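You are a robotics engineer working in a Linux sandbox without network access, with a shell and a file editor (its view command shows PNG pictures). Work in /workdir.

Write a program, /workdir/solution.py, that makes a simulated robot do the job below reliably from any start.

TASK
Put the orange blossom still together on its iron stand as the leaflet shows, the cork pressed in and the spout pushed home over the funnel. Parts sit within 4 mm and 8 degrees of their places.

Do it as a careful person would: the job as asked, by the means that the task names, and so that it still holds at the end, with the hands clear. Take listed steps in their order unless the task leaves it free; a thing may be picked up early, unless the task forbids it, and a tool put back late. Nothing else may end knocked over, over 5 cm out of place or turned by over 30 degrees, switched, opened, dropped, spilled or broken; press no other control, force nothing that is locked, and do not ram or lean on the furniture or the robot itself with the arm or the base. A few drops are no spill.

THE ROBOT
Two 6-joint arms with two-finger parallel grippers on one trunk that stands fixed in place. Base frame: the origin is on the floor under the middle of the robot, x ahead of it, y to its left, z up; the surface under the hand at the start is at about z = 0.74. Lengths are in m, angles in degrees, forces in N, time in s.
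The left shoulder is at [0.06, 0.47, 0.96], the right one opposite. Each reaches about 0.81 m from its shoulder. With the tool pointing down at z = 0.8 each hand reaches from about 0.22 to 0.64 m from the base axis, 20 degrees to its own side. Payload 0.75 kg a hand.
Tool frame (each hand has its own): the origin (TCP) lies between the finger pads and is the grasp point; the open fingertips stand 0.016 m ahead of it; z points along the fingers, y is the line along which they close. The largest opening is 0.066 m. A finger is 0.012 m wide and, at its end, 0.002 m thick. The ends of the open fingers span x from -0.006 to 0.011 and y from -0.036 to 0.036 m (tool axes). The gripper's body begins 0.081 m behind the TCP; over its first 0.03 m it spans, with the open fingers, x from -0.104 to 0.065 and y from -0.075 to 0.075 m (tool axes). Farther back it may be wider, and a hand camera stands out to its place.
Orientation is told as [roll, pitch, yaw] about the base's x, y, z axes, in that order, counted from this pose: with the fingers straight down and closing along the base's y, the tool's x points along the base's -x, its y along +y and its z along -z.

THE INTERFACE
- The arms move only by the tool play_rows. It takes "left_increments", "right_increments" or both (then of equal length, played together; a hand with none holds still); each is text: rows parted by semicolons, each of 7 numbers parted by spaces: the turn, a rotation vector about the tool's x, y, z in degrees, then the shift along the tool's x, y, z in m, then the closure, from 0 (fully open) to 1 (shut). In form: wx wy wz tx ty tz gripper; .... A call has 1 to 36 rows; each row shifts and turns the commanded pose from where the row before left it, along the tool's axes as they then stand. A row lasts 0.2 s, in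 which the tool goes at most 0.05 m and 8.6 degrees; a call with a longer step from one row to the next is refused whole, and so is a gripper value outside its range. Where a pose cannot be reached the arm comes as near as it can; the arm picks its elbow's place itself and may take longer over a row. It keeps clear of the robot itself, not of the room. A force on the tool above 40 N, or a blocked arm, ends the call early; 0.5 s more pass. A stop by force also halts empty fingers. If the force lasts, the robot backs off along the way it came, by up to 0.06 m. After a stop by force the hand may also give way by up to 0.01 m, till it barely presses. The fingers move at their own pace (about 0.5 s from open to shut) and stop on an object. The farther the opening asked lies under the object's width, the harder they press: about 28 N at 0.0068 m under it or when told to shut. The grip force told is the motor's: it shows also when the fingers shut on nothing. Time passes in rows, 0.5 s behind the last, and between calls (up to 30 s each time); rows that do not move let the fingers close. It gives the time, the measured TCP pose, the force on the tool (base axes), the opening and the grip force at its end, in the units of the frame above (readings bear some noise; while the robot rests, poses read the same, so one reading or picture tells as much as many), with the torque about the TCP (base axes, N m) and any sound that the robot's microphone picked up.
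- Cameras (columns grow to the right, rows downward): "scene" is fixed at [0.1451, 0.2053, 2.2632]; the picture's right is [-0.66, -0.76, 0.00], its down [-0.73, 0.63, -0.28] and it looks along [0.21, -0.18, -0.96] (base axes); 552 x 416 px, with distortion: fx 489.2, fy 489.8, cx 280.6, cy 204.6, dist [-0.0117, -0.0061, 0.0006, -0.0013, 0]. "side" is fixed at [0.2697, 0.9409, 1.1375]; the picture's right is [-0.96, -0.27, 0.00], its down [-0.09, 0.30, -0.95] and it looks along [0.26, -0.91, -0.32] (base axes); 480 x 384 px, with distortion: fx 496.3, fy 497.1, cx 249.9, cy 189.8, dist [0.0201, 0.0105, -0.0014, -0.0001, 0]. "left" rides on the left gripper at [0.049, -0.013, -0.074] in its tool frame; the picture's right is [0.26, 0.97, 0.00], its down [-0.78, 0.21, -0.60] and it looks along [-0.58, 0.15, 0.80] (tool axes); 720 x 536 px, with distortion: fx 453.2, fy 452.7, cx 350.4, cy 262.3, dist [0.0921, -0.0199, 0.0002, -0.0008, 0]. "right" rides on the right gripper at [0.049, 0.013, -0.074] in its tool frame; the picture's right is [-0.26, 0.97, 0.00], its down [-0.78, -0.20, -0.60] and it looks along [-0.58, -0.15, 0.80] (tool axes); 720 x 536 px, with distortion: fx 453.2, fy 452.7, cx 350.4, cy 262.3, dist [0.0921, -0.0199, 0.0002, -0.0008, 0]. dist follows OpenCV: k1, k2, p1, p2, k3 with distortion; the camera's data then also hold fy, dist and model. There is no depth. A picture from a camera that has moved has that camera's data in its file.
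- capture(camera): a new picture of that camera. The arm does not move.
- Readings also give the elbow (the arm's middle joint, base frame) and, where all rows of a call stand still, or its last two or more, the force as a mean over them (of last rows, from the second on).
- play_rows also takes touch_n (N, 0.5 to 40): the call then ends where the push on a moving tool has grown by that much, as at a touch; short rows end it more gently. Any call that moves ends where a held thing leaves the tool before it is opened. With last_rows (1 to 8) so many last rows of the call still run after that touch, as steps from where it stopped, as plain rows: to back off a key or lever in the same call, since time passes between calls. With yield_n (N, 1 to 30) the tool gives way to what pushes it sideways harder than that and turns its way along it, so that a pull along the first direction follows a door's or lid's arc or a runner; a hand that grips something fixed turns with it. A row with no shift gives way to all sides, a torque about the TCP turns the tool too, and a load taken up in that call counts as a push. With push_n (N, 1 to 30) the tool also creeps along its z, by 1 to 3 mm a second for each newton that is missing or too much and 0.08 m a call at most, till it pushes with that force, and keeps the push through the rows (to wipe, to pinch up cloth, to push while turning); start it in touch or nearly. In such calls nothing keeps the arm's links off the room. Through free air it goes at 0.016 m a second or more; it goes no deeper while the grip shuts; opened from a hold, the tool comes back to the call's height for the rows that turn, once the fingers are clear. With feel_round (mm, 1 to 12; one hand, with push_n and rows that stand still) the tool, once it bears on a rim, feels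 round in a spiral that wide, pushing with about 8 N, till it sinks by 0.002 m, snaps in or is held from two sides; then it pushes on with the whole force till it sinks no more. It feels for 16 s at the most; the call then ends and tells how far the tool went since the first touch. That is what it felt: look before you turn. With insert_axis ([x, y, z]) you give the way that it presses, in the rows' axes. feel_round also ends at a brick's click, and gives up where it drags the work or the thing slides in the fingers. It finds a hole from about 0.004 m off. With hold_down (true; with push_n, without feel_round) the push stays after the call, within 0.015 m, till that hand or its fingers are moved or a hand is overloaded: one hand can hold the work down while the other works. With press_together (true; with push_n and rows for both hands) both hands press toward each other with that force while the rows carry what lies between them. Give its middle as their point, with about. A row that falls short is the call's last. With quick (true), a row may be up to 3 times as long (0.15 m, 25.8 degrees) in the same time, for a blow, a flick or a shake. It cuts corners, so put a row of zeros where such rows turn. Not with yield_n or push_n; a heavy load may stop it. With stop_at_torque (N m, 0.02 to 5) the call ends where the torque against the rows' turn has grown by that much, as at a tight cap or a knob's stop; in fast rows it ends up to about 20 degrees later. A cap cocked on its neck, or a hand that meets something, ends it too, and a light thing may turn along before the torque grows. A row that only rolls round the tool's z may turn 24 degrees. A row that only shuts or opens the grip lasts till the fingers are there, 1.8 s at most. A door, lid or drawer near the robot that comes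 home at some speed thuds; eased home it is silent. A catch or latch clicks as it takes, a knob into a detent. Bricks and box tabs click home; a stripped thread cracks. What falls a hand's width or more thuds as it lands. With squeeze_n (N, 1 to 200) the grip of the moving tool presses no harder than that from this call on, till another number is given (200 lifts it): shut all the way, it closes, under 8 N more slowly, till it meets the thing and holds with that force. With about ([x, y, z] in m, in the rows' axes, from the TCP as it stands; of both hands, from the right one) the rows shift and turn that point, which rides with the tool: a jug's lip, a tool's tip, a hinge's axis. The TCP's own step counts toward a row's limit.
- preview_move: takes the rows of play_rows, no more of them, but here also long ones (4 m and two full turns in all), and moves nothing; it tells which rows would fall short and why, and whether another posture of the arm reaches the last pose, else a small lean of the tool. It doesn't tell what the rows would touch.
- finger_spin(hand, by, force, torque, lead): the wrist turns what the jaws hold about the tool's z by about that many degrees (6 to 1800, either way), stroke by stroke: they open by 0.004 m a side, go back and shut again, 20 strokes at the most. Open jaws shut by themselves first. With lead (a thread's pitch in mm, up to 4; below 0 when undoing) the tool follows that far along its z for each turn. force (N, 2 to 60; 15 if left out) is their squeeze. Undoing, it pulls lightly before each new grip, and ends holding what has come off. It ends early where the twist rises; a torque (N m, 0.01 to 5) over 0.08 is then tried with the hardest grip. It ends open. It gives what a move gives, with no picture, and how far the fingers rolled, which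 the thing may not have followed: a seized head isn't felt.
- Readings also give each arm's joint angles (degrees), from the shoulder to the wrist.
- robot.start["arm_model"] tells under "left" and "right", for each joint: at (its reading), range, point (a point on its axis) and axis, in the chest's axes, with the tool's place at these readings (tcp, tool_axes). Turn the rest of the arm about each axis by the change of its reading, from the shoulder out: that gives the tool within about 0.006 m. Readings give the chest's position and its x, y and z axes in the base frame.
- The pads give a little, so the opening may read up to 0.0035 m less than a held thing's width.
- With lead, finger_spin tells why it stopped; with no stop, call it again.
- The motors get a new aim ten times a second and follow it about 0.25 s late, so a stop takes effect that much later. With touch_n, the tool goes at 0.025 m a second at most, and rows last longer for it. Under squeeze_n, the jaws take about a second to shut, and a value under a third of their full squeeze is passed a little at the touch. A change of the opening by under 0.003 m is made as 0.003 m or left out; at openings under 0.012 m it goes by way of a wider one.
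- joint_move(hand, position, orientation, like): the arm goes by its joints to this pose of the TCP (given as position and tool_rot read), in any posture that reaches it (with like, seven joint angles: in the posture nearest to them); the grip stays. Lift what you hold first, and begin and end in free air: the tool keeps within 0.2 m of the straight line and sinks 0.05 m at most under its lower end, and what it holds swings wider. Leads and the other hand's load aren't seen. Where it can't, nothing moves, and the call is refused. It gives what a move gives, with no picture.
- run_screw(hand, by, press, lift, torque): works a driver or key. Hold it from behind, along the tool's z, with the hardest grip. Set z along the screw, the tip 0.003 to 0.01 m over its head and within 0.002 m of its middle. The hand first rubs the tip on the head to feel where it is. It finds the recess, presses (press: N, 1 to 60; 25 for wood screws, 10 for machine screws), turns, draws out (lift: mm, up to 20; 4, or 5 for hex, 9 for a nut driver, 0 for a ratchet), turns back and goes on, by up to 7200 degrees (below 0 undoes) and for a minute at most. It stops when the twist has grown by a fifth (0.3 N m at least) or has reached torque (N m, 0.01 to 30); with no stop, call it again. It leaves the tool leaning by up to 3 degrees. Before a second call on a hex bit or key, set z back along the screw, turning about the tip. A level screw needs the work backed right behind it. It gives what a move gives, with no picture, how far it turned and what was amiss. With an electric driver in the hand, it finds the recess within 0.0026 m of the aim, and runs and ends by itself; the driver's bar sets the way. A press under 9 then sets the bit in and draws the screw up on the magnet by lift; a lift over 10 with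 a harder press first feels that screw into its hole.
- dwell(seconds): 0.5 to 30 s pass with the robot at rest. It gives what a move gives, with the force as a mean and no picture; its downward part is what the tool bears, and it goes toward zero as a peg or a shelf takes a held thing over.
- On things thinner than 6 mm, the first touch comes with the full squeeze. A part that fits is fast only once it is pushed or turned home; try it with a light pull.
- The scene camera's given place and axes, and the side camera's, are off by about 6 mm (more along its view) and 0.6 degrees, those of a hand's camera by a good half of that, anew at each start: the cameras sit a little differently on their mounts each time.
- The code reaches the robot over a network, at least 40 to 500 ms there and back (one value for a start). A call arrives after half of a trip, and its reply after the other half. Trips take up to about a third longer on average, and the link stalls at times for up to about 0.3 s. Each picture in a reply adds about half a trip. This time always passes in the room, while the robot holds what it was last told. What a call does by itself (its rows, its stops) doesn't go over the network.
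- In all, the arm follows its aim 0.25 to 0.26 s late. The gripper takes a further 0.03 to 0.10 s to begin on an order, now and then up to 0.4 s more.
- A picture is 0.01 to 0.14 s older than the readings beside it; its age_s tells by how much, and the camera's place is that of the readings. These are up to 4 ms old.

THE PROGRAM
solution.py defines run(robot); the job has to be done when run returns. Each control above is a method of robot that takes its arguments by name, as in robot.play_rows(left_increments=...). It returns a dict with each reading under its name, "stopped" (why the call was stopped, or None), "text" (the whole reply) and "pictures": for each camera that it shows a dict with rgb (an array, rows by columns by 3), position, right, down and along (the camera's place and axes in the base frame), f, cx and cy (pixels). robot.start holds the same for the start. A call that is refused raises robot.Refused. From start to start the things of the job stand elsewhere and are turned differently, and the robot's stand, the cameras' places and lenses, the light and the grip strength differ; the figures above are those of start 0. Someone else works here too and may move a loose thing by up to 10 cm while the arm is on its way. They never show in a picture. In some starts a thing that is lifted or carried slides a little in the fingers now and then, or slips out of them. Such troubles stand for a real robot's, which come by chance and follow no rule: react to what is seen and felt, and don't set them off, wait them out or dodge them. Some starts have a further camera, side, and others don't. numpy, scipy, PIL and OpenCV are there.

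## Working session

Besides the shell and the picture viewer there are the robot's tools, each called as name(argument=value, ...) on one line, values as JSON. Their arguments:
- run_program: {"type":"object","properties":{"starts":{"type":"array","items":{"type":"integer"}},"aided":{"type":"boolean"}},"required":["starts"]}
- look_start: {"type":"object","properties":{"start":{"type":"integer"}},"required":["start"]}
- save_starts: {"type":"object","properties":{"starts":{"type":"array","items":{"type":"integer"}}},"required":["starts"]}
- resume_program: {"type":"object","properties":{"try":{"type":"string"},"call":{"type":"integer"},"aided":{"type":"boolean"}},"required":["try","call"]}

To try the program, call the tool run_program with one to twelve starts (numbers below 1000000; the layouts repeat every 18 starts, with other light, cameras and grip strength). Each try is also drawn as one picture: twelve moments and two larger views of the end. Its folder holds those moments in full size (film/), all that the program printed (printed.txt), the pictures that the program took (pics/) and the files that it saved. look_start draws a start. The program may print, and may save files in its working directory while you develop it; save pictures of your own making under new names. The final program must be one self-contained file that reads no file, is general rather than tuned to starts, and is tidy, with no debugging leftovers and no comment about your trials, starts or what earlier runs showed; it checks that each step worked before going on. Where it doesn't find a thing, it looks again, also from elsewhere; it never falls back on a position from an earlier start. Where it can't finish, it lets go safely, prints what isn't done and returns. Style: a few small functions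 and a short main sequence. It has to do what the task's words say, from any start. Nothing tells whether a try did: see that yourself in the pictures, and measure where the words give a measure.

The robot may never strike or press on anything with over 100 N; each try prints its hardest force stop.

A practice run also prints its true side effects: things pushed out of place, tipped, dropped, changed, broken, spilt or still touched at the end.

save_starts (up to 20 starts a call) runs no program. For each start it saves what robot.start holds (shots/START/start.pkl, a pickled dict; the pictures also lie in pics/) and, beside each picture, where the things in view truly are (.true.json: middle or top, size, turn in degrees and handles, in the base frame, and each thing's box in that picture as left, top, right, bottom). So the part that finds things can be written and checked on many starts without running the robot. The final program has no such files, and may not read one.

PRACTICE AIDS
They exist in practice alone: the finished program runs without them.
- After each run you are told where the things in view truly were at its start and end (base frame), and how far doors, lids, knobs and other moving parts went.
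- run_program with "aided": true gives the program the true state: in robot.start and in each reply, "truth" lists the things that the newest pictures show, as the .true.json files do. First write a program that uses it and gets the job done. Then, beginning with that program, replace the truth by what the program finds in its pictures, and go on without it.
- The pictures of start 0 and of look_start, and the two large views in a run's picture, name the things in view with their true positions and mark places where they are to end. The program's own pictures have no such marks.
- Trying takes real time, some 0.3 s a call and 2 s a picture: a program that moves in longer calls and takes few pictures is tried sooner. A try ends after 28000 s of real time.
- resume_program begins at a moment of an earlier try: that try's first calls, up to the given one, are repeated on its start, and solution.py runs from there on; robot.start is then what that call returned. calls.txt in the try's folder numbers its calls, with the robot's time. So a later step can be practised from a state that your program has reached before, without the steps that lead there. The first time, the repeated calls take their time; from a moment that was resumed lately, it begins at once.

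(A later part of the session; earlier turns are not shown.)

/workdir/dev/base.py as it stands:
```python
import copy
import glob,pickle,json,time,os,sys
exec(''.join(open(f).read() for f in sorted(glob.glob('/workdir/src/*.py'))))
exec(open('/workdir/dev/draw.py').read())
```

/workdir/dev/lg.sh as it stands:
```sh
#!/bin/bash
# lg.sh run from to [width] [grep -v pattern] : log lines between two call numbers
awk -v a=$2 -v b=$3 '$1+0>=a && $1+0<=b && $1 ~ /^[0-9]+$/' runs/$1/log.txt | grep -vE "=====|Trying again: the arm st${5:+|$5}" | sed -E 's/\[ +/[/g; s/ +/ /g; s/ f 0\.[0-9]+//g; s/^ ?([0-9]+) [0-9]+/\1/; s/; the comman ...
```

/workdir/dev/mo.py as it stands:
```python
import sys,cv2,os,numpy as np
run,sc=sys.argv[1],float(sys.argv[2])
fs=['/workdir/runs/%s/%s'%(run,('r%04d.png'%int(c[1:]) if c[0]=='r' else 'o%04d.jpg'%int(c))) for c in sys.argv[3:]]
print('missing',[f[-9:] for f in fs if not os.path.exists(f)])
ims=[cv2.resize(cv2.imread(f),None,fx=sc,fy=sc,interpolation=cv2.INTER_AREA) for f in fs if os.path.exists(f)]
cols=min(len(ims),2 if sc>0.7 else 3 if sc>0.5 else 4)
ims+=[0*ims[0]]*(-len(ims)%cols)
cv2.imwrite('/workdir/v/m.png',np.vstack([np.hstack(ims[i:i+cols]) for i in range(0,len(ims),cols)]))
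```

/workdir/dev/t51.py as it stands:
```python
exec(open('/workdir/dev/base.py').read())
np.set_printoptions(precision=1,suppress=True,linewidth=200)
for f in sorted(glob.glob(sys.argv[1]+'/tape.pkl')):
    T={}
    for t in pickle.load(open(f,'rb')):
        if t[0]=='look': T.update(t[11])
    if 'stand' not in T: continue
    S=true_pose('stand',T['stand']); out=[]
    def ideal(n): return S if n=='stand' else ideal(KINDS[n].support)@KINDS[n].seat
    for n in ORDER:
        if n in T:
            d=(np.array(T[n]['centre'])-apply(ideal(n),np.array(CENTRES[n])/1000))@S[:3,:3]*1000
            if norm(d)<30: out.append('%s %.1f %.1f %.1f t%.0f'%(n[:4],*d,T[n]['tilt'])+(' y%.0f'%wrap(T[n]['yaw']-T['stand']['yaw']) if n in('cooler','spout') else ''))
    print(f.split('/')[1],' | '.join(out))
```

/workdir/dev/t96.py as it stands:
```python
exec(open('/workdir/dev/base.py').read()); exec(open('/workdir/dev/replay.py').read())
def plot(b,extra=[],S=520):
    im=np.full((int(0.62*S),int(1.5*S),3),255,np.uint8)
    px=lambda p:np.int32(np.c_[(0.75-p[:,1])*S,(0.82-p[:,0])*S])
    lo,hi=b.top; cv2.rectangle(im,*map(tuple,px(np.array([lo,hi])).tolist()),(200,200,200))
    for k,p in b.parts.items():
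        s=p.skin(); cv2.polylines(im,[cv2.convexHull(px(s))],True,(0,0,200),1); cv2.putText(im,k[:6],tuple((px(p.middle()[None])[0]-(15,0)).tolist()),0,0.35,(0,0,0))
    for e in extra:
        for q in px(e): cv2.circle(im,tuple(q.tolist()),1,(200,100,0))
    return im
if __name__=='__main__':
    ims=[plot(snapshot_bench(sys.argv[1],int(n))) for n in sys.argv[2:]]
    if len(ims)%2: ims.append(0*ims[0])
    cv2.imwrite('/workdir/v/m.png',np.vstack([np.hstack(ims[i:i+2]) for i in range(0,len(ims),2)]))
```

run_program(starts=[56,61,62,63,64,65,66,67,68,71,77,78], aided=true)

```text
start 56: the program ran to its end; ended at 1673 s after 685 calls; force stops 0; side effects: none; picture: runs/028_start56/film.png
truly, at the start (base frame, m): iron stand middle [0.585, -0.187, 0.748], turned 76.0 degrees; copper boiler middle [0.397, 0.315, 0.79], turned -114.0 degrees; blossom pan middle [0.681, 0.371, 0.776], turned -134.0 degrees; sieve disc middle [0.398, 0.102, 0.755], turned -71.0 degrees; cork ring middle [0.619, 0.078, 0.745], turned -68.0 degrees; copper cooler middle [0.652, -0.561, 0.792], turned 166.0 degrees; copper lid middle [0.359, -0.43, 0.765], turned -123.0 degrees; blossom water bottle middle [0.619, -0.386, 0.792], turned 101.0 degrees; tin funnel middle [0.443, -0.247, 0.763], turned -14.0 degrees; spout pipe middle [0.413, -0.048, 0.748], turned -120.0 degrees; cork stopper middle [0.384, -0.168, 0.753], turned -41.0 degrees; stopper block middle [0.335, -0.3, 0.749], turned -90.0 degrees; funnel block middle [0.345, -0.215, 0.751], turned -90.0 degrees
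truly, at the end (base frame, m): iron stand middle [0.499, 0.027, 0.748], turned 67.0 degrees; copper boiler middle [0.477, -0.028, 0.795], turned -45.0 degrees; blossom pan middle [0.478, -0.028, 0.869], turned -172.0 degrees; sieve disc middle [0.477, -0.027, 0.864], turned 5.0 degrees; cork ring middle [0.479, -0.028, 0.907], turned 44.0 degrees; copper cooler middle [0.48, -0.023, 0.947], turned 67.0 degrees; copper lid middle [0.478, -0.028, 1.018], turned 156.0 degrees; blossom water bottle middle [0.533, 0.109, 0.797], turned 165.0 degrees; tin funnel middle [0.533, 0.11, 0.854], turned 169.0 degrees; spout pipe middle [0.523, 0.077, 0.916], turned 66.0 degrees; cork stopper middle [0.444, -0.106, 0.978], turned -96.0 degrees; stopper block middle [0.335, -0.3, 0.749], turned -90.0 degrees; funnel block middle [0.343, -0.216, 0.751], turned -87.0 degrees
685 calls 1 troubles

start 61: the program ran to its end; ended at 1602 s after 658 calls; force stops 0; side effects: none; picture: runs/028_start61/film.png
truly, at the start (base frame, m): iron stand middle [0.536, 0.021, 0.748], turned 53.0 degrees; copper boiler middle [0.464, 0.525, 0.79], turned -90.0 degrees; blossom pan middle [0.705, 0.501, 0.776], turned 172.0 degrees; sieve disc middle [0.394, 0.369, 0.755], turned 84.0 degrees; cork ring middle [0.619, 0.297, 0.745], turned -88.0 degrees; copper cooler middle [0.715, -0.26, 0.792], turned 173.0 degrees; copper lid middle [0.43, -0.452, 0.765], turned 147.0 degrees; blossom water bottle middle [0.471, -0.274, 0.792], turned 11.0 degrees; tin funnel middle [0.512, -0.19, 0.763], turned 161.0 degrees; spout pipe middle [0.327, 0.124, 0.748], turned -71.0 degrees; cork stopper middle [0.42, -0.168, 0.753], turned 37.0 degrees; stopper block middle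 [0.335, -0.1, 0.749], turned -90.0 degrees; funnel block middle [0.345, -0.015, 0.751], turned -90.0 degrees
truly, at the end (base frame, m): iron stand middle [0.501, 0.025, 0.748], turned 75.0 degrees; copper boiler middle [0.485, -0.034, 0.795], turned 103.0 degrees; blossom pan middle [0.487, -0.034, 0.869], turned 125.0 degrees; sieve disc middle [0.486, -0.032, 0.864], turned -71.0 degrees; cork ring middle [0.487, -0.034, 0.907], turned -62.0 degrees; copper cooler middle [0.487, -0.031, 0.947], turned 75.0 degrees; copper lid middle [0.485, -0.035, 1.018], turned 60.0 degrees; blossom water bottle middle [0.523, 0.112, 0.797], turned -46.0 degrees; tin funnel middle [0.524, 0.112, 0.854], turned 124.0 degrees; spout pipe middle [0.516, 0.074, 0.916], turned 75.0 degrees; cork stopper middle [0.463, -0.118, 0.978], turned -88.0 degrees
658 calls 0 troubles

start 62: the program ran to its end; ended at 2021 s after 859 calls; force stops 0; side effects: none; picture: runs/028_start62/film.png
truly, at the start (base frame, m): iron stand middle [0.62, -0.06, 0.748], turned 101.0 degrees; copper boiler middle [0.44, 0.44, 0.79], turned 10.0 degrees; blossom pan middle [0.638, 0.425, 0.776], turned -91.0 degrees; sieve disc middle [0.399, 0.219, 0.755], turned -169.0 degrees; cork ring middle [0.604, 0.239, 0.745], turned 162.0 degrees; copper cooler middle [0.66, -0.339, 0.792], turned 170.0 degrees; copper lid middle [0.406, -0.491, 0.765], turned 173.0 degrees; blossom water bottle middle [0.492, -0.261, 0.792], turned -117.0 degrees; tin funnel middle [0.472, -0.019, 0.763], turned 32.0 degrees; spout pipe middle [0.408, 0.084, 0.748], turned -76.0 degrees; cork stopper middle [0.362, -0.262, 0.753], turned -86.0 degrees; stopper block middle [0.385, -0.15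, 0.749], turned -90.0 degrees; funnel block middle [0.395, -0.065, 0.751], turned -90.0 degrees
truly, at the end (base frame, m): iron stand middle [0.516, 0.028, 0.748], turned 82.0 degrees; copper boiler middle [0.509, -0.031, 0.795], turned 132.0 degrees; blossom pan middle [0.508, -0.03, 0.869], turned -67.0 degrees; sieve disc middle [0.507, -0.031, 0.864], turned 77.0 degrees; cork ring middle [0.509, -0.031, 0.907], turned -161.0 degrees; copper cooler middle [0.509, -0.026, 0.947], turned 81.0 degrees; copper lid middle [0.508, -0.03, 1.018], turned 94.0 degrees; blossom water bottle middle [0.528, 0.116, 0.797], turned -150.0 degrees; tin funnel middle [0.528, 0.116, 0.854], turned 25.0 degrees; spout pipe middle [0.525, 0.082, 0.916], turned 81.0 degrees; cork stopper middle [0.495, -0.115, 0.978], turned 100.0 degrees
859 calls 5 troubles

start 63: the program ran to its end; ended at 1814 s after 719 calls; force stops 0; side effects: none; picture: runs/028_start63/film.png
truly, at the start (base frame, m): iron stand middle [0.536, 0.064, 0.748], turned -95.0 degrees; copper boiler middle [0.444, 0.566, 0.79], turned -11.0 degrees; blossom pan middle [0.649, 0.514, 0.776], turned -110.0 degrees; sieve disc middle [0.37, 0.247, 0.755], turned -123.0 degrees; cork ring middle [0.534, 0.295, 0.745], turned -89.0 degrees; copper cooler middle [0.566, -0.361, 0.792], turned 87.0 degrees; copper lid middle [0.373, -0.336, 0.765], turned 46.0 degrees; blossom water bottle middle [0.47, -0.162, 0.792], turned -105.0 degrees; tin funnel middle [0.606, -0.142, 0.763], turned 75.0 degrees; spout pipe middle [0.394, 0.105, 0.748], turned -70.0 degrees; cork stopper middle [0.394, -0.043, 0.753], turned 104.0 degrees; funnel block middle [0.345, -0.015, 0.751], turned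 -90.0 degrees; stopper block middle [0.335, -0.1, 0.749], turned -90.0 degrees; leaflet middle [0.817, 0.111, 0.873], turned -90.0 degrees
truly, at the end (base frame, m): iron stand middle [0.501, 0.044, 0.748], turned 71.0 degrees; copper boiler middle [0.481, -0.014, 0.795], turned 60.0 degrees; blossom pan middle [0.482, -0.014, 0.869], turned -159.0 degrees; sieve disc middle [0.481, -0.014, 0.864], turned 100.0 degrees; cork ring middle [0.483, -0.013, 0.907], turned -30.0 degrees; copper cooler middle [0.484, -0.01, 0.947], turned 71.0 degrees; copper lid middle [0.482, -0.014, 1.018], turned -34.0 degrees; blossom water bottle middle [0.529, 0.129, 0.797], turned 129.0 degrees; tin funnel middle [0.53, 0.128, 0.854], turned 29.0 degrees; spout pipe middle [0.52, 0.093, 0.916], turned 70.0 degrees; cork stopper middle [0.454, -0.095, 0.978], turned 140.0 degrees
719 calls 0 troubles

start 64: the program ran to its end; ended at 1608 s after 621 calls; force stops 0; side effects: none; picture: runs/028_start64/film.png
truly, at the start (base frame, m): iron stand middle [0.517, -0.001, 0.748], turned -1.0 degrees; copper boiler middle [0.435, 0.592, 0.79], turned 164.0 degrees; blossom pan middle [0.648, 0.495, 0.776], turned -106.0 degrees; sieve disc middle [0.37, 0.271, 0.755], turned 35.0 degrees; cork ring middle [0.567, 0.3, 0.745], turned -87.0 degrees; copper cooler middle [0.637, -0.326, 0.792], turned 85.0 degrees; copper lid middle [0.467, -0.401, 0.765], turned 177.0 degrees; blossom water bottle middle [0.339, -0.291, 0.792], turned -106.0 degrees; tin funnel middle [0.414, -0.147, 0.763], turned -4.0 degrees; spout pipe middle [0.335, 0.084, 0.748], turned -79.0 degrees; cork stopper middle [0.318, -0.184, 0.753], turned 5.0 degrees; stopper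 block middle [0.335, -0.1, 0.749], turned -90.0 degrees; funnel block middle [0.345, -0.015, 0.751], turned -90.0 degrees
truly, at the end (base frame, m): iron stand middle [0.488, 0.025, 0.748], turned 68.0 degrees; copper boiler middle [0.467, -0.032, 0.795], turned -125.0 degrees; blossom pan middle [0.468, -0.03, 0.869], turned -147.0 degrees; sieve disc middle [0.468, -0.032, 0.864], turned -111.0 degrees; cork ring middle [0.469, -0.03, 0.907], turned -49.0 degrees; copper cooler middle [0.47, -0.026, 0.947], turned 69.0 degrees; copper lid middle [0.468, -0.03, 1.018], turned 116.0 degrees; blossom water bottle middle [0.52, 0.109, 0.797], turned 74.0 degrees; tin funnel middle [0.521, 0.109, 0.854], turned 38.0 degrees; spout pipe middle [0.51, 0.075, 0.916], turned 69.0 degrees; cork stopper middle [0.438, -0.11, 0.978], turned -117.0 degrees
621 calls 0 troubles

start 65: the program ran to its end; ended at 1389 s after 642 calls; force stops 0; side effects: none; picture: runs/028_start65/film.png
truly, at the start (base frame, m): iron stand middle [0.584, 0.021, 0.748], turned 123.0 degrees; copper boiler middle [0.466, 0.479, 0.79], turned 11.0 degrees; blossom pan middle [0.697, 0.446, 0.776], turned 71.0 degrees; sieve disc middle [0.419, 0.297, 0.755], turned -104.0 degrees; cork ring middle [0.598, 0.263, 0.745], turned -85.0 degrees; copper cooler middle [0.669, -0.342, 0.792], turned 71.0 degrees; copper lid middle [0.466, -0.424, 0.765], turned 108.0 degrees; blossom water bottle middle [0.486, -0.239, 0.792], turned -137.0 degrees; tin funnel middle [0.388, 0.15, 0.763], turned -103.0 degrees; spout pipe middle [0.395, 0.027, 0.748], turned -91.0 degrees; cork stopper middle [0.321, -0.056, 0.753], turned 155.0 degrees; stopper block middle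 [0.385, -0.15, 0.749], turned -90.0 degrees; funnel block middle [0.395, -0.065, 0.751], turned -90.0 degrees
truly, at the end (base frame, m): iron stand middle [0.499, 0.036, 0.748], turned 92.0 degrees; copper boiler middle [0.503, -0.024, 0.795], turned 16.0 degrees; blossom pan middle [0.503, -0.024, 0.869], turned 42.0 degrees; sieve disc middle [0.502, -0.024, 0.864], turned 113.0 degrees; cork ring middle [0.503, -0.024, 0.907], turned -93.0 degrees; copper cooler middle [0.503, -0.021, 0.947], turned 92.0 degrees; copper lid middle [0.503, -0.025, 1.018], turned 28.0 degrees; blossom water bottle middle [0.494, 0.127, 0.797], turned -179.0 degrees; tin funnel middle [0.495, 0.127, 0.854], turned 75.0 degrees; spout pipe middle [0.5, 0.088, 0.916], turned 92.0 degrees; cork stopper middle [0.506, -0.111, 0.978], turned 5.0 degrees
642 calls 1 troubles

start 66: the program ran to its end; ended at 2034 s after 715 calls; force stops 0; side effects: none; picture: runs/028_start66/film.png
truly, at the start (base frame, m): iron stand middle [0.573, -0.157, 0.748], turned -84.0 degrees; copper boiler middle [0.408, 0.314, 0.79], turned -83.0 degrees; blossom pan middle [0.635, 0.324, 0.776], turned -89.0 degrees; sieve disc middle [0.375, 0.136, 0.755], turned -145.0 degrees; cork ring middle [0.585, 0.109, 0.745], turned -26.0 degrees; copper cooler middle [0.639, -0.529, 0.792], turned 59.0 degrees; copper lid middle [0.396, -0.58, 0.765], turned 173.0 degrees; blossom water bottle middle [0.45, -0.289, 0.792], turned 179.0 degrees; tin funnel middle [0.36, -0.203, 0.756], turned -93.0 degrees; spout pipe middle [0.325, -0.045, 0.748], turned -82.0 degrees; cork stopper middle [0.45, -0.008, 0.753], turned 85.0 degrees; funnel block middle [0.41, -0.198, 0.751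], turned -85.0 degrees; stopper block middle [0.335, -0.3, 0.749], turned -90.0 degrees
truly, at the end (base frame, m): iron stand middle [0.488, 0.028, 0.748], turned 74.0 degrees; copper boiler middle [0.473, -0.03, 0.795], turned -6.0 degrees; blossom pan middle [0.472, -0.03, 0.869], turned -106.0 degrees; sieve disc middle [0.473, -0.032, 0.864], turned -41.0 degrees; cork ring middle [0.473, -0.03, 0.907], turned -10.0 degrees; copper cooler middle [0.474, -0.027, 0.947], turned 74.0 degrees; copper lid middle [0.472, -0.031, 1.018], turned 120.0 degrees; blossom water bottle middle [0.513, 0.115, 0.797], turned 46.0 degrees; tin funnel middle [0.514, 0.114, 0.854], turned 147.0 degrees; spout pipe middle [0.504, 0.078, 0.916], turned 74.0 degrees; cork stopper middle [0.45, -0.114, 0.978], turned -35.0 degrees; stopper block middle [0.335, -0.3, 0.749], turned -90.0 degrees
715 calls 1 troubles

start 67: the program ran to its end; ended at 1832 s after 685 calls; force stops 0; side effects: none; picture: runs/028_start67/film.png
truly, at the start (base frame, m): iron stand middle [0.563, 0.093, 0.748], turned 76.0 degrees; copper boiler middle [0.434, 0.581, 0.79], turned -154.0 degrees; blossom pan middle [0.664, 0.519, 0.776], turned -138.0 degrees; sieve disc middle [0.382, 0.354, 0.755], turned -55.0 degrees; cork ring middle [0.591, 0.322, 0.745], turned -1.0 degrees; copper cooler middle [0.629, -0.338, 0.792], turned 118.0 degrees; copper lid middle [0.382, -0.372, 0.765], turned -135.0 degrees; blossom water bottle middle [0.397, -0.18, 0.792], turned -127.0 degrees; tin funnel middle [0.412, -0.043, 0.763], turned 87.0 degrees; spout pipe middle [0.344, 0.095, 0.748], turned -112.0 degrees; cork stopper middle [0.525, -0.081, 0.753], turned 137.0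 degrees; funnel block middle [0.345, -0.015, 0.751], turned -90.0 degrees; stopper block middle [0.335, -0.1, 0.749], turned -90.0 degrees; leaflet middle [0.8, 0.146, 0.873], turned -95.0 degrees
truly, at the end (base frame, m): iron stand middle [0.496, 0.007, 0.748], turned 63.0 degrees; copper boiler middle [0.469, -0.048, 0.795], turned -102.0 degrees; blossom pan middle [0.469, -0.047, 0.869], turned -164.0 degrees; sieve disc middle [0.469, -0.046, 0.864], turned 13.0 degrees; cork ring middle [0.468, -0.048, 0.907], turned 23.0 degrees; copper cooler middle [0.47, -0.045, 0.947], turned 63.0 degrees; copper lid middle [0.467, -0.049, 1.018], turned 146.0 degrees; blossom water bottle middle [0.537, 0.087, 0.797], turned -139.0 degrees; tin funnel middle [0.537, 0.087, 0.854], turned 98.0 degrees; spout pipe middle [0.519, 0.052, 0.916], turned 63.0 degrees; cork stopper middle [0.429, -0.126, 0.978], turned 156.0 degrees
685 calls 2 troubles

start 68: the program ran to its end; ended at 1882 s after 855 calls; force stops 0; side effects: none; picture: runs/028_start68/film.png
truly, at the start (base frame, m): iron stand middle [0.621, -0.122, 0.748], turned -64.0 degrees; copper boiler middle [0.417, 0.349, 0.79], turned -71.0 degrees; blossom pan middle [0.693, 0.372, 0.776], turned 104.0 degrees; sieve disc middle [0.439, 0.16, 0.755], turned 88.0 degrees; cork ring middle [0.597, 0.166, 0.745], turned 88.0 degrees; copper cooler middle [0.609, -0.438, 0.792], turned -86.0 degrees; copper lid middle [0.42, -0.534, 0.765], turned 38.0 degrees; blossom water bottle middle [0.472, -0.349, 0.792], turned -110.0 degrees; tin funnel middle [0.461, -0.107, 0.767], turned -81.0 degrees; spout pipe middle [0.381, -0.078, 0.748], turned -110.0 degrees; cork stopper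 middle [0.45, 0.053, 0.753], turned -16.0 degrees; stopper block middle [0.385, -0.25, 0.749], turned -90.0 degrees; funnel block middle [0.461, -0.107, 0.751], turned -81.0 degrees
truly, at the end (base frame, m): iron stand middle [0.504, 0.06, 0.748], turned 65.0 degrees; copper boiler middle [0.48, 0.006, 0.795], turned 7.0 degrees; blossom pan middle [0.479, 0.006, 0.869], turned 50.0 degrees; sieve disc middle [0.479, 0.005, 0.864], turned -46.0 degrees; cork ring middle [0.48, 0.005, 0.907], turned 79.0 degrees; copper cooler middle [0.481, 0.008, 0.947], turned 66.0 degrees; copper lid middle [0.478, 0.004, 1.018], turned -27.0 degrees; blossom water bottle middle [0.541, 0.143, 0.797], turned -135.0 degrees; tin funnel middle [0.541, 0.142, 0.854], turned -89.0 degrees; spout pipe middle [0.525, 0.107, 0.916], turned 65.0 degrees; cork stopper middle [0.444, -0.074, 0.978], turned -65.0 degrees; stopper block middle [0.385, -0.25, 0.749], turned -90.0 degrees
855 calls 2 troubles

start 71: the program ran to its end; ended at 1977 s after 744 calls; force stops 0; side effects: none; picture: runs/028_start71/film.png
truly, at the start (base frame, m): iron stand middle [0.504, -0.019, 0.748], turned -93.0 degrees; copper boiler middle [0.44, 0.438, 0.79], turned 18.0 degrees; blossom pan middle [0.686, 0.383, 0.776], turned 161.0 degrees; sieve disc middle [0.323, 0.169, 0.755], turned 120.0 degrees; cork ring middle [0.489, 0.241, 0.745], turned 178.0 degrees; copper cooler middle [0.623, -0.396, 0.792], turned 169.0 degrees; copper lid middle [0.407, -0.457, 0.765], turned -75.0 degrees; blossom water bottle middle [0.498, -0.262, 0.792], turned 95.0 degrees; tin funnel middle [0.654, -0.138, 0.763], turned -144.0 degrees; spout pipe middle [0.329, -0.027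, 0.748], turned -82.0 degrees; cork stopper middle [0.344, -0.318, 0.753], turned 179.0 degrees; stopper block middle [0.335, -0.2, 0.749], turned -90.0 degrees; funnel block middle [0.345, -0.115, 0.751], turned -90.0 degrees
truly, at the end (base frame, m): iron stand middle [0.507, 0.019, 0.748], turned 59.0 degrees; copper boiler middle [0.476, -0.032, 0.795], turned -155.0 degrees; blossom pan middle [0.477, -0.032, 0.869], turned 129.0 degrees; sieve disc middle [0.478, -0.031, 0.864], turned -29.0 degrees; cork ring middle [0.478, -0.031, 0.907], turned -114.0 degrees; copper cooler middle [0.48, -0.028, 0.947], turned 60.0 degrees; copper lid middle [0.477, -0.032, 1.018], turned -126.0 degrees; blossom water bottle middle [0.553, 0.097, 0.797], turned 87.0 degrees; tin funnel middle [0.553, 0.096, 0.854], turned -33.0 degrees; spout pipe middle [0.534, 0.067, 0.916], turned 60.0 degrees; cork stopper middle [0.434, -0.106, 0.978], turned 58.0 degrees; stopper block middle [0.335, -0.2, 0.749], turned -90.0 degrees
744 calls 1 troubles

start 77: the program ran to its end; ended at 1886 s after 699 calls; force stops 0; side effects: none; picture: runs/028_start77/film.png
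truly, at the start (base frame, m): iron stand middle [0.513, -0.056, 0.748], turned -56.0 degrees; copper boiler middle [0.449, 0.47, 0.79], turned -102.0 degrees; blossom pan middle [0.66, 0.447, 0.776], turned -170.0 degrees; sieve disc middle [0.374, 0.287, 0.755], turned -114.0 degrees; cork ring middle [0.573, 0.218, 0.745], turned -84.0 degrees; copper cooler middle [0.631, -0.309, 0.792], turned -4.0 degrees; copper lid middle [0.369, -0.422, 0.765], turned 74.0 degrees; blossom water bottle middle [0.418, -0.25, 0.792], turned -10.0 degrees; tin funnel middle [0.298, -0.058, 0.756], turned -57.0 degrees; spout pipe middle [0.306, 0.094, 0.748], turned -94.0 degrees; cork stopper middle [0.293, -0.32, 0.753], turned -123.0 degrees; stopper block middle [0.335, -0.15, 0.749], turned -90.0 degrees; funnel block middle [0.345, -0.065, 0.751], turned -90.0 degrees
truly, at the end (base frame, m): iron stand middle [0.494, 0.029, 0.748], turned 70.0 degrees; copper boiler middle [0.474, -0.028, 0.795], turned -31.0 degrees; blossom pan middle [0.474, -0.028, 0.869], turned 159.0 degrees; sieve disc middle [0.475, -0.029, 0.864], turned 105.0 degrees; cork ring middle [0.474, -0.028, 0.907], turned 52.0 degrees; copper cooler middle [0.477, -0.025, 0.947], turned 70.0 degrees; copper lid middle [0.475, -0.029, 1.018], turned 4.0 degrees; blossom water bottle middle [0.524, 0.115, 0.797], turned -3.0 degrees; tin funnel middle [0.525, 0.114, 0.854], turned 63.0 degrees; spout pipe middle [0.513, 0.078, 0.916], turned 70.0 degrees; cork stopper middle [0.446, -0.11, 0.978], turned 105.0 degrees
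699 calls 1 troubles

start 78: the program ran to its end; ended at 1625 s after 629 calls; force stops 0; side effects: none; picture: runs/028_start78/film.png
truly, at the start (base frame, m): iron stand middle [0.589, -0.025, 0.748], turned 40.0 degrees; copper boiler middle [0.455, 0.467, 0.79], turned -5.0 degrees; blossom pan middle [0.725, 0.537, 0.776], turned -16.0 degrees; sieve disc middle [0.414, 0.211, 0.755], turned 88.0 degrees; cork ring middle [0.605, 0.258, 0.745], turned -92.0 degrees; copper cooler middle [0.623, -0.3, 0.792], turned 89.0 degrees; copper lid middle [0.438, -0.413, 0.765], turned -86.0 degrees; blossom water bottle middle [0.472, -0.233, 0.792], turned 160.0 degrees; tin funnel middle [0.367, -0.233, 0.763], turned 95.0 degrees; spout pipe middle [0.399, 0.077, 0.748], turned -98.0 degrees; cork stopper middle [0.339, -0.007, 0.753], turned -170.0 degrees; stopper block middle [0.385, -0.15, 0.749], turned -90.0 degrees; funnel block middle [0.395, -0.065, 0.751], turned -90.0 degrees
truly, at the end (base frame, m): iron stand middle [0.505, 0.024, 0.748], turned 83.0 degrees; copper boiler middle [0.498, -0.036, 0.795], turned -173.0 degrees; blossom pan middle [0.498, -0.036, 0.869], turned -85.0 degrees; sieve disc middle [0.499, -0.036, 0.864], turned -51.0 degrees; cork ring middle [0.498, -0.036, 0.907], turned -60.0 degrees; copper cooler middle [0.498, -0.033, 0.947], turned 82.0 degrees; copper lid middle [0.497, -0.038, 1.018], turned -163.0 degrees; blossom water bottle middle [0.518, 0.112, 0.797], turned 128.0 degrees; tin funnel middle [0.517, 0.113, 0.854], turned -154.0 degrees; spout pipe middle [0.513, 0.075, 0.916], turned 82.0 degrees; cork stopper middle [0.486, -0.122, 0.978], turned 9.0 degrees
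629 calls 1 troubles
```

```bash
cd /workdir; sed -i "s/f.split('\/')\[1\]/f.split('\/')[-2][-2:]/" dev/t51.py; python3 dev/t51.py 'runs/028_*'; for d in runs/028_*; do echo $d; grep -h "Trying\|BUG\|Giving" $d/log.txt | cut -c1-150; done; grep -c snap runs/028_*/log.txt | tr '\n' ' '
```

```text
56 boil 0.8 -1.2 0.5 t0 | pan 1.2 -2.2 0.0 t0 | siev 1.7 -0.8 0.0 t0 | ring 1.6 -3.1 0.5 t0 | cool 1.6 -2.0 -0.1 t0 y0 | cork 2.3 -1.3 0.1 t0 | lid 1.2 -2.2 0.4 t0 | bott -1.2 0.7 0.5 t0 | funn -0.3 1.1 0.5 t0 | spou 2.4 -2.6 -0.5 t4 y-1
61 boil -1.1 0.2 0.5 t0 | pan -0.6 -1.7 0.0 t0 | siev 1.1 -0.3 0.0 t0 | ring -0.6 -1.7 0.5 t0 | cool -2.7 -1.0 -0.1 t0 y0 | cork -1.8 -0.3 0.1 t0 | lid -2.1 -0.1 0.4 t0 | bott -0.3 1.3 0.5 t0 | funn -0.0 0.3 0.5 t0 | spou -1.8 -1.8 -0.5 t3 y0
62 boil 0.6 -1.3 0.5 t0 | pan 1.5 -0.1 0.0 t0 | siev 0.3 0.7 0.0 t0 | ring 0.6 -1.3 0.5 t0 | cool 0.6 -0.6 -0.1 t0 y-1 | cork 1.7 0.9 0.1 t0 | lid 1.5 -0.1 0.4 t0 | bott -1.2 0.4 0.5 t0 | funn -1.2 0.4 0.5 t0 | spou 1.7 -1.4 -0.5 t4 y-1
63 boil -1.4 0.0 0.5 t0 | pan -1.0 -0.9 0.0 t0 | siev -1.4 0.0 0.0 t0 | ring 0.2 -1.5 0.5 t0 | cool -1.6 -1.5 -0.1 t0 y0 | cork -0.5 -0.8 0.1 t0 | lid -1.0 -0.9 0.4 t0 | bott -0.5 1.2 0.5 t0 | funn -1.1 -0.1 0.5 t0 | spou -0.5 -2.0 -0.5 t5 y-1
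64 boil -0.7 -1.9 0.5 t0 | pan 1.5 -2.1 0.0 t0 | siev -0.3 -2.8 0.0 t0 | ring 1.9 -3.0 0.5 t0 | cool 1.0 -2.4 -0.1 t0 y1 | cork 2.3 -4.2 0.1 t0 | lid 1.5 -2.1 0.4 t0 | bott -0.1 1.8 0.5 t0 | funn 0.2 0.9 0.5 t0 | spou 1.6 -1.7 -0.5 t2 y1
65 boil -0.1 -1.9 0.5 t0 | pan -0.1 -1.9 0.0 t0 | siev -0.1 -0.9 0.0 t0 | ring -0.1 -1.9 0.5 t0 | cool -2.1 -2.0 -0.1 t0 y0 | cork -1.0 -1.9 0.1 t0 | lid -1.1 -1.9 0.4 t0 | bott 1.1 1.8 0.5 t0 | funn 1.1 0.8 0.5 t0 | spou -1.1 -2.8 -0.5 t2 y0
66 boil 0.1 -1.6 0.5 t0 | pan -0.2 -0.6 0.0 t0 | siev -1.8 -2.1 0.0 t0 | ring 0.1 -1.6 0.5 t0 | cool -1.7 -1.7 -0.1 t0 y0 | cork -0.8 -2.6 0.1 t0 | lid -1.1 -0.9 0.4 t0 | bott 0.5 -0.1 0.5 t0 | funn -0.2 -1.3 0.5 t0 | spou -0.5 -1.6 -0.5 t3 y0
67 boil -1.3 -0.9 0.5 t0 | pan -0.4 -0.5 0.0 t0 | siev 0.5 -0.0 0.0 t0 | ring -1.7 -0.0 0.5 t0 | cool -3.1 -0.4 -0.1 t0 y0 | cork -2.7 -0.7 0.1 t0 | lid -3.1 0.4 0.4 t0 | bott -0.1 -0.2 0.5 t0 | funn -0.1 -0.2 0.5 t0 | spou -2.5 -0.1 -0.5 t5 y0
68 boil 0.9 -1.1 0.5 t0 | pan 0.5 -0.2 0.0 t0 | siev -0.4 -0.6 0.0 t0 | ring 0.0 -1.5 0.5 t0 | cool -1.8 -1.1 -0.1 t0 y1 | cork -0.6 -2.3 0.1 t0 | lid -1.7 -0.1 0.4 t0 | bott 0.9 1.5 0.5 t0 | funn -0.0 1.1 0.5 t0 | spou -1.5 0.8 -0.5 t4 y0
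71 boil 0.3 0.3 0.5 t0 | pan 0.8 -0.6 0.0 t0 | siev 2.2 -0.9 0.0 t0 | ring 2.2 -0.9 0.5 t0 | cool 0.8 -1.1 -0.1 t0 y1 | cork 1.5 -1.8 0.1 t0 | lid 0.8 -0.6 0.4 t0 | bott 0.6 0.7 0.5 t0 | funn -0.3 0.2 0.5 t0 | spou 2.1 1.6 -0.5 t4 y1
77 boil -0.4 -0.7 0.5 t0 | pan -0.4 -0.7 0.0 t0 | siev -1.0 -2.0 0.0 t0 | ring -0.4 -0.7 0.5 t0 | cool -1.6 -2.5 -0.1 t0 y0 | cork -0.8 -2.4 0.1 t0 | lid -1.0 -2.0 0.4 t0 | bott 1.1 1.2 0.5 t0 | funn 0.5 -0.1 0.5 t0 | spou -0.5 -1.1 -0.5 t4 y0
78 boil -0.4 -0.4 0.5 t0 | pan -0.4 -0.4 0.0 t0 | siev -0.3 -1.4 0.0 t0 | ring -0.4 -0.4 0.5 t0 | cool -2.4 0.0 -0.1 t0 y-1 | cork -1.0 1.1 0.1 t0 | lid -2.5 0.4 0.4 t0 | bott -1.1 -2.2 0.5 t0 | funn -0.2 -1.1 0.5 t0 | spou -1.4 -1.7 -0.5 t3 y-1
runs/028_start56
 31  105 Trying again: the arm stopped (stopped in row 4 (right hand): the held thing left the tool; the commanded pose is now the measured one).
runs/028_start61
runs/028_start62
299  678 Trying again: a pose is out of the left arm's reach.
331  783 Trying again: a pose is out of the left arm's reach.
358  867 Trying again: the arm stopped (stopped in row 6 (left hand): the held thing left the tool; the commanded pose is now the measured one).
435 1024 Trying again: a pose is out of the left arm's reach.
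721 1701 Trying again: the arm stopped (stopped in row 9 (left hand): the held thing left the tool; the commanded pose is now the measured one).
runs/028_start63
runs/028_start64
runs/028_start65
309  659 Trying again: the ring isn't where it was.
runs/028_start66
211  584 Trying again: the bottle isn't where it was.
runs/028_start67
200  592 Trying again: the pan has left the fingers.
263  762 Trying again: the arm stopped (stopped in row 6 (left hand): the held thing left the tool; the commanded pose is now the measured one).
runs/028_start68
148  399 Trying again: the arm stopped (stopped in row 1 (left hand): the held thing left the tool; the commanded pose is now the measured one).
196  481 Trying again: the arm stopped (stopped in row 7 (right hand): the arm was blocked; the commanded pose is now the measured one).
runs/028_start71
 44  156 Trying again: the stand isn't where it was.
runs/028_start77
112  299 Trying again: the arm stopped (stopped in row 1 (left hand): the held thing left the tool; the commanded pose is now the measured one).
runs/028_start78
517 1321 Trying again: the funnel isn't where it was.
runs/028_start56/log.txt:1 runs/028_start61/log.txt:1 runs/028_start62/log.txt:1 runs/028_start63/log.txt:1 runs/028_start64/log.txt:1 runs/028_start65/log.txt:1 runs/028_start66/log.txt:1 runs/028_start67/log.txt:1 runs/028_start68/log.txt:1 runs/028_start71/log.txt:1 runs/028_start77/log.txt:1 runs/028_start78/log.txt:1 
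```

```bash
cd /workdir && bash dev/lg.sh 028_start68 178 200 190; echo; bash dev/lg.sh 028_start62 280 302 190; grep "LEG" runs/028_start62/log.txt | cut -c1-130
```

```text
178 look r stand 0.80 ring 0.84
179 go r 3 at [628 -196 781] miss [2. -0.2 1.5] 0.5d sag [-0.2 -0.8 -0.1 -0.4 -0.4 -0.4] F [-7.3 -0.6 2.8] gap 33.0
180 look r stand 0.78
181 go r 3 at [633 -185 768] miss [2. -0.1 -0.9] 0.5d sag [-0.2 -1.1 0.4 -0.2 -0.2 -0.3] F [-7.4 -1.1 2. ] gap 33.0
182 go r 2 at [634 -181 763] miss [0.4 -2.3 -0.6] 0.2d sag [-0. -1.1 0.2 -0.4 -0.2 0.3] F [-7.3 -1.9 2.7] gap 33.0
183 go r 1 at [632 -177 763] miss [-1.3 1.9 -0.7] 0.2d sag [-0.1 -1.1 0.2 -0.4 -0.2 0.1] F [-6.5 -2.4 3. ] gap 33.0
184 go r 1 at [634 -179 764] miss [0.9 -0.1 0.5] 0.4d sag [-0.1 -1.1 0.2 -0.3 -0.2 0.1] F [-5.2 -0.8 2. ] gap 33.0
185 grip r gap 8.2 force 32.7
186 go r 3 at [636 -181 765] miss [6.2 -13.3 1.4] 1.7d sag [1.2 -0.9 0.2 0.2 -0.5 -1.1] F [3.5 -6.4 0.5] gap 7.5
187 go r 5 at [635 -166 768] miss [10. -12.2 3.7] 2.1d sag [2.4 -0.8 0. -0.8 0.5 0.1] F [7.2 -11. 4.3] gap 5.4
188 go r 6 at [624 -143 768] miss [3.4 -3.9 3.8] 0.6d sag [2.8 -0.7 0. -0.8 0.6 0.1] F [6.3 -11.1 8.9] gap 5.1
189 go r 4 at [612 -119 768] miss [-3.5 6.7 4.3] 0.8d sag [2.2 -0.4 0.2 -0.1 0.1 -0.8] F [-0.6 -11.5 8.8] gap 5.1
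190 go r 2 at [613 -112 768] miss [1.5 -0.5 3.8] 0.5d sag [2.4 -0.1 0.4 -0.3 -0.3 -0.5] F [-3.5 -15.7 13.9] gap 4.9
191 go r 3 at [614 -106 768] miss [7.7 -8.4 3.6] 1.3d sag [3.3 0.2 0.4 -0.2 0.2 -0.6] F [-4.3 -20.7 18.4] gap 4.9
192 go r 5 at [606 -84 768] miss [3.9 -0.2 3.9] 0.9d sag [3.3 0.3 0.6 -0.3 0.6 -0.2] F [-1.5 -19.2 13.1] gap 4.9
193 go r 3 at [606 -82 767] miss [9. -11.6 3.3] 0.7d sag [4.7 0.6 0.6 0.2 0. -0.2] F [-7.8 -22.3 16.9] gap 4.9
194 go r 5 at [608 -73 766] miss [15.1 -17.1 2. ] 1.9d sag [5.5 0.5 1. 0. -0. 0. ] F [-5.1 -25.7 17.2] gap 5.4
195 STOP stopped in row 7 (right hand): the arm was blocked
198 grip l gap 48.1 force 0.0
199 go l 13 at [310 473 1164] miss [6.1 0.7 -5. ] 0.8d sag [0.8 -1.8 -0. -0.1 0. 1. ] F [-2.5 -0.3 -5.1] gap 48.1

280 look r pan 0.73 sieve 0.82 funne 0.65 | err [0.3 -3.4 1.1] tilt 0.8/0.0 rel [-0.3 -1.7 0.7] off [-0.3 -2.7 68.7] pad [0.8 0.3 -0.6 -1.8 -0.3 1.1]
281 look l pan 0.58 sieve 0.76 spout 0.88 cork 0.87 | err [0.7 -2.7 0.8] tilt 0.3/0.0 rel [0.2 -0.7 0.4] off [0.2 -1.8 68.4] pad [0.5 0. -0.5 -1.3 -0.6 1.3]
281 offset 68.4 1.7 turned 0.4
282 go l 3 at [504 -28 940] miss [-0.8 -0.5 -1.4] 0.5d sag [0.1 -1.7 2.1 -0.2 -1.6 -0.4] F [0.5 -1.5 -1.1] gap 20.9
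283 look r pan 0.78 sieve 0.80 funne 0.64 | err [0.9 -2.5 1.3] tilt 0.5/0.0 rel [0.2 -1. 1. ] off [-0.8 -1. 61. ] pad [0.8 0.1 -0.8 -1.4 -0.5 1.2]
284 look l sieve 0.77 pan 0.66 spout 0.86 cork 0.89 | err [1.1 -2. 1. ] tilt 0.4/0.0 rel [0.6 -0.1 0.8] off [-0.4 -0.1 60.8] pad [0.6 0. -0.6 -1.3 -0.6 1.3]
284 offset 60.8 0.6 turned 0.2
285 go l 3 at [506 -27 933] miss [0.6 0.5 -0.7] 0.1d sag [0.1 -1.8 2. -0.2 -1.5 -0.3] F [8.9 -10.1 0.3] gap 20.9
286 go l 3 at [505 -26 922] miss [-0. 1.8 -5.1] 0.3d sag [0.1 -1.7 0.9 -0.1 -0.8 -0.3] F [9.5 -9.7 0.1] gap 20.9
287 go l 4 at [504 -29 917] miss [-0.3 -0.9 5.2] 0.7d sag [0.1 -1.4 1.2 -0.2 -1. 0.2] F [-1.1 2.8 -0.2] gap 20.9
288 go l 4 at [504 -29 909] miss [-0.4 -0.9 1.6] 0.3d sag [0.1 -1.3 1.1 -0.4 -0.8 0.3] F [1.9 -2.6 1.1] gap 20.9
289 go l 4 at [504 -28 898] miss [-0.2 0. -0.6] 0.3d sag [0.1 -1.3 1.3 -0.3 -1. 0.3] F [1.3 -0.3 1.3] gap 20.9
290 go l 4 at [504 -28 888] miss [-0.2 -0.4 -0.1] 0.2d sag [0.1 -1.5 1.8 -0.2 -1.5 0.2] F [1.8 -2.2 0.5] gap 20.9
291 go l 3 at [505 -29 880] miss [0.1 -0.9 0.3] 0.4d sag [0.1 -1.4 1.5 -0.3 -1. 0.2] F [4. -4. 10.4] gap 20.9
292 look r pan 0.73 sieve 0.59 | err [1.4 -1.3 0.2] tilt 4.5/0.0 rel [0.8 0.4 -0.1] off [-0.2 -0.6 -0.1] pad [0.2 0.1 -0.2 1.5 -3.6 3.6]
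293 look l pan 0.61 sieve 0.65 | err [-0.4 -2.8 2.7] tilt 2.4/0.0 rel [-1.2 -1.2 2.7] off [-2.2 -3.2 2.7] pad [-0.3 0.3 0.9 -1.2 -2.3 4.1]
293 offset 2.7 2.9 turned 2.4
295 go l 18 at [505 -30 947] miss [1. 1. -5.7] 0.4d sag [0.1 -2.1 1.8 -0.2 -1.3 -0.2] F [-4.7 4.9 -3.4] gap 20.9
296 go l 2 at [505 -31 956] miss [1.4 -0.1 2.3] 0.3d sag [0.2 -2.2 2.4 -0.3 -1.5 0. ] F [6.5 -6.6 -0.7] gap 20.9
297 go r 19 at [553 -131 998] miss [0.3 -0.9 -1.7] 0.6d sag [-0.1 -0.9 0.5 -0. -0.3 -0.1] F [-10.2 -3.9 -2. ] gap 65.9
298 look r sieve 0.72 pan 0.66 funne 0.65 funne 0.80 | err [1.2 -2. 1.4] tilt 0.9/1.0 rel [0.6 -0.7 1.3] off [1.6 -3.7 77.3] pad [-0.6 0.3 -0.3 -2.4 -0.7 3.7]
299 look l sieve 0.71 pan 0.69 spout 0.86 cork 0.88 cork 0.86 | err [1.4 -1.9 0.9] tilt 0.7/1.0 rel [0.5 0.1 0.5] off [1.5 -2.9 77.5] pad [0.7 0.2 -0.6 -2.1 -1. 3.4]
299 offset 77.5 3.3 turned 0.9
299 Trying again: a pose is out of the left arm's reach.
302 go l 64 at [425 201 809] miss [-2. 0.4 -0. ] 1.1d sag [0. -0.9 0.6 -0.5 -0.3 0.2] F [-6.8 5.7 -0.2] gap 20.9
 20   60 LEG funnel left ease 1.00 to [ 487.  298.] tilt 29 az -59 -> tilt 30 az 90
 40  106 LEG pull stand right [622. -62.] 100 [519.1 -31.9] 79
 64  146 LEG pull stand left [519.8 -31.3] 78 [ 513.7   13.2] 85
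 88  188 LEG pull stand right [ 519.5   10.6] 84 [ 514.3   25.1] 84
116  256 LEG bottle right ease 1.00 to [ 382.   13.] tilt 10 az 89 -> tilt 10 az 90
138  316 LEG boiler left ease 0.72 to stand tilt 50 az -130 -> tilt 50 az -18
179  428 LEG pan left ease 1.00 to boiler tilt 25 az -45 -> tilt 25 az -24
221  556 LEG sieve left ease 0.18 to pan tilt 30 az 90 -> tilt 30 az -59
317  740 LEG sieve left ease 0.18 to pan tilt 30 az 30 -> tilt 30 az -59
349  845 LEG sieve left ease 0.18 to pan tilt 30 az 40 -> tilt 30 az -59
369  906 LEG sieve left ease 0.18 to pan tilt 31 az 11 -> tilt 30 az -58
453 1088 LEG sieve left ease 0.15 to pan tilt 35 az 50 -> tilt 35 az -68
496 1182 LEG ring left ease 1.00 to pan tilt 30 az -40 -> tilt 30 az -8
544 1302 LEG cooler right ease 0.44 to [ 607. -347.] tilt 40 az -21 -> tilt 40 az -70
572 1376 LEG cooler right ease 0.50 to pan tilt 40 az 99 -> tilt 40 az 62
609 1450 LEG cork right ease 0.79 to cooler tilt 51 az -60 -> tilt 128 az 71
671 1591 LEG lid right ease 1.00 to cooler tilt 40 az 90 -> tilt 40 az 10
710 1666 LEG bottle left ease 1.00 to stand tilt 20 az -31 -> tilt 20 az -68
750 1780 LEG bottle left ease 0.95 to stand tilt 36 az -107 -> tilt 70 az -88
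784 1855 LEG funnel left ease 1.00 to bottle tilt 9 az 94 -> tilt 10 az -79
818 1926 LEG spout left ease 0.97 to cooler tilt 11 az 101 -> tilt 90 az -20
```

```bash
cd /workdir && grep "LEG\|Trying" runs/028_start68/log.txt | head -14 | cut -c1-140; bash dev/lg.sh 028_start68 130 176 170 | cut -c1-170; ls runs/028_start68/o0[12]*.jpg | tr '\n' ' ' | sed 's/runs.028_start68.//g'
```

```text
 20   90 LEG cooler right ease 0.47 to [ 625. -465.] tilt 40 az -25 -> tilt 40 az 90
 42  155 LEG funnel left ease 0.58 to [ 370.  240.] tilt 39 az -50 -> tilt 40 az 90
 66  235 LEG sieve left ease 1.00 to [ 535.  480.] tilt 0 az -105 -> tilt 0 az 90
 89  280 LEG cork right ease 0.78 to [ 340. -165.] tilt 37 az 39 -> tilt 37 az 130
111  329 LEG spout left ease 0.73 to [ 428.  185.] tilt 26 az -110 -> tilt 30 az 180
134  373 LEG ring left ease 0.96 to [ 670.  225.] tilt 40 az -90 -> tilt 40 az -60
148  399 Trying again: the arm stopped (stopped in row 1 (left hand): the held thing left the tool; the commanded pose is now the measured o
155  414 LEG ring left ease 0.94 to [ 670.  225.] tilt 30 az -60 -> tilt 30 az -60
175  445 LEG pull stand right [ 622.3 -116.1] -64 [ 586.3   23.8] -73
196  481 Trying again: the arm stopped (stopped in row 7 (right hand): the arm was blocked; the commanded pose is now the measured one).
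207  502 LEG pull stand left [586.9 -10.8] -55 [ 459.    23.6] -0
232  545 LEG pull stand left [ 459.1   34.6] 4 [ 495.8   73.2] 35
257  584 LEG pull stand left [ 489.1   85.3] 23 [ 479.8   90.3] 34
280  620 LEG pull stand left [ 475.2   96.8] 32 [ 506.    71.6] 72
130 grip l gap 44.2 force 0.0
131 go l 11 at [440 184 810] miss [1.4 2.9 -1. ] 0.6d sag [0.1 -0.6 0. -0.4 0. -0.1] F [-2.3 0.4 -3.3] gap 44.9
132 look l spout 0.87 ring 0.88 funne 0.75
132 STEP put_aside ring
133 go l 8 at [503 158 924] miss [-1.9 1.5 -3. ] 0.4d sag [0.1 -0.5 -0.8 -0.3 0.3 -0.1] F [6.4 -4.3 0.5] gap 65.8
134 look l pan 0.80 +ring
134 LEG ring left ease 0.96 to [670. 225.] tilt 40 az -90 -> tilt 40 az -60
135 go l 26 at [533 204 801] miss [0.6 -2.1 0.8] 0.9d sag [0.1 -0.9 -0. -0.5 -0.4 0.5] F [0.5 -0.8 2.4] gap 35.9
136 look l ring 0.85 stand 0.87 coole 0.82 bottl 0.83
137 go l 3 at [531 188 783] miss [-0.2 -0.8 2. ] 0.3d sag [-0. -0.5 -0.1 -0.6 -0.1 0.5] F [-4.2 2.4 1.5] gap 35.9
138 look l stand 0.86 ring 0.85 coole 0.83 bottl 0.82
139 go l 3 at [531 183 767] miss [-1. 0.9 -1.5] 0.1d sag [-0. -0.5 -0.4 -0.6 0.1 0.6] F [-7.2 2.4 1.8] gap 35.9
140 go l 2 at [533 177 763] miss [1.3 -0.3 0.2] 0.2d sag [0. -0.8 0.3 -0.4 -0.4 0.5] F [-7.2 3.5 3. ] gap 35.9
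141 grip l gap 5.3 force 32.9
142 go l 6 at [529 177 787] miss [-4.4 1.1 -6.1] 1.2d sag [0. -1. -0.4 -0.4 -0.2 -0. ] F [3.9 -1.7 -5. ] gap 5.3
143 look l ring 0.87 coole 0.82 pad [-3. 0.4 4.7 4.6 -0.9 6.5]
144 go l 13 at [610 193 806] miss [-0.7 -2.3 2.1] 0.2d sag [-0.2 -0.9 -0.4 -0.1 -0.4 -0.5] F [-5.4 2.5 2.5] gap 5.1
145 look l ring 0.85 stand 0.80 pad [-0.4 0.4 7.9 5.9 0.9 6.3]
146 go l 4 at [614 196 783] miss [4. -0.5 4.6] 0.7d sag [-0.2 -0.8 0.3 -0.1 -0.5 -0.4] F [0.7 -0.7 1.5] gap 5.1
147 STOP stopped in row 1 (left hand): the held thing left the tool
150 grip l gap 12.1 force 0.1
151 go l 15 at [593 225 819] miss [1. 2.3 -10.1] 0.9d sag [0.1 -2.2 0.3 0.4 -0.5 -0.2] F [6.7 -2. -4.3] gap 12.1
152 go l 27 at [580 210 1024] miss [-0.4 -1.1 5.6] 0.8d sag [-0. -1.9 0.7 0.2 -0.6 0.1] F [-11.6 4.9 -4.4] gap 65.5
153 look l pan 0.79 +ring
154 go l 6 at [578 209 928] miss [-3.1 1. -1.4] 0.3d sag [0. -0.8 -1.6 -0. 0.7 0.2] F [1.4 -0.7 2.7] gap 65.5
155 look l pan 0.80 +ring
155 LEG ring left ease 0.94 to [670. 225.] tilt 30 az -60 -> tilt 30 az -60
156 go l 14 at [603 218 802] miss [3.1 -1.8 -1. ] 0.5d sag [0.1 -1.8 0.2 0.1 -0.5 -0. ] F [1.2 0.5 1.7] gap 35.5
157 look l ring 0.73
158 go l 3 at [608 209 784] miss [1.2 0.1 2.5] 0.1d sag [0.1 -1.7 0.6 0.4 -1. -0.3] F [-8.2 3.2 2.7] gap 35.5
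159 look l ring 0.89
160 go l 4 at [609 202 766] miss [-1.7 0.1 -0.7] 0.4d sag [-0. -1.3 -0.3 0.6 -0.1 -0.3] F [-7.1 2.5 3.1] gap 35.5
161 go l 3 at [611 197 760] miss [-1.1 -0.9 0. ] 0.3d sag [-0. -1.2 -0.8 0.2 0.2 0. ] F [-7.2 3.1 2.3] gap 35.5
162 grip l gap 5.1 force 32.8
163 go l 6 at [608 197 780] miss [-4.5 0.5 -10.1] 1.1d sag [-0. -1.9 -1.1 -0.1 0.2 0.1] F [5. -1.8 -3.4] gap 5.1
164 go l 2 at [615 195 793] miss [2.5 -1.1 2.6] 0.2d sag [-0. -2.1 -0.2 0. 0. 0. ] F [4.9 -0.8 -3.6] gap 5.1
165 look l ring 0.90 pad [2.2 0.5 1.6 -2.2 0.2 4.5]
166 go l 4 at [609 201 800] miss [-1.6 1.2 -0.1] 0.1d sag [0.1 -1.8 -0.8 -0.2 0.1 0.3] F [9.1 -3.1 -3.4] gap 5.1
167 look l ring 0.90 pad [2. 0.6 1.8 -2.2 0.1 4.6]
168 go l 4 at [612 197 777] miss [1.7 -2.1 6.1] 0.7d sag [0. -1.4 -0.6 -0.4 -0.1 0.6] F [-7.2 3. 2.7] gap 5.1
169 go l 1 at [612 200 771] miss [1.2 -0. 0.9] 0.4d sag [0. -1.3 -0.5 0. -0. 0.3] F [2.6 -0.3 1.2] gap 5.1
170 go l 3 at [610 200 764] miss [-0.2 -0. 0.7] 0.2d sag [0. -1.2 -0.6 0.2 0.1 0.1] F [1.6 -2. 2.3] gap 5.1
171 go l 2 at [612 199 760] miss [1.8 -0.5 1.7] 0.4d sag [0. -1.3 -0.2 -0.1 -0.1 0.2] F [-8.2 2.2 4. ] gap 5.1
173 grip l gap 36.0 force 0.1
174 go l 14 at [598 222 808] miss [-0.8 1.8 -5.4] 0.6d sag [0.2 -1.9 -0.4 0.2 -0.2 0.4] F [8.1 -2.5 -3. ] gap 36.0
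175 look l ring 0.76
175 LEG pull stand right [622.3 -116.1] -64 [586.3 23.8] -73
176 go l 26 at [317 472 1108] miss [-3.2 2. 8.4] 1.6d sag [0.8 -0.5 -0. -0. -0.4 1. ] F [5.1 0.2 2.8] gap 36.0
o0102.jpg o0109.jpg o0111.jpg o0114.jpg o0116.jpg o0123.jpg o0125.jpg o0132.jpg o0134.jpg o0136.jpg o0138.jpg o0143.jpg o0145.jpg o0153.jpg o0155.jpg o0157.jpg o0159.jpg o0165.jpg o0167.jpg o0175.jpg o0178.jpg o0180.jpg o0205.jpg o0207.jpg o0210.jpg o0213.jpg o0232.jpg o0234.jpg o0236.jpg o0255.jpg o0257.jpg o0259.jpg o0261.jpg o0280.jpg o0282.jpg o0284.jpg 
```

```bash
cd /workdir && python3 dev/mo.py 028_start68 0.62 178 180 205 207 210 213; cd dev; cp ../v/m.png ../v/m1.png; python3 t96.py 028_start68 175 207
```

```text
missing []
```

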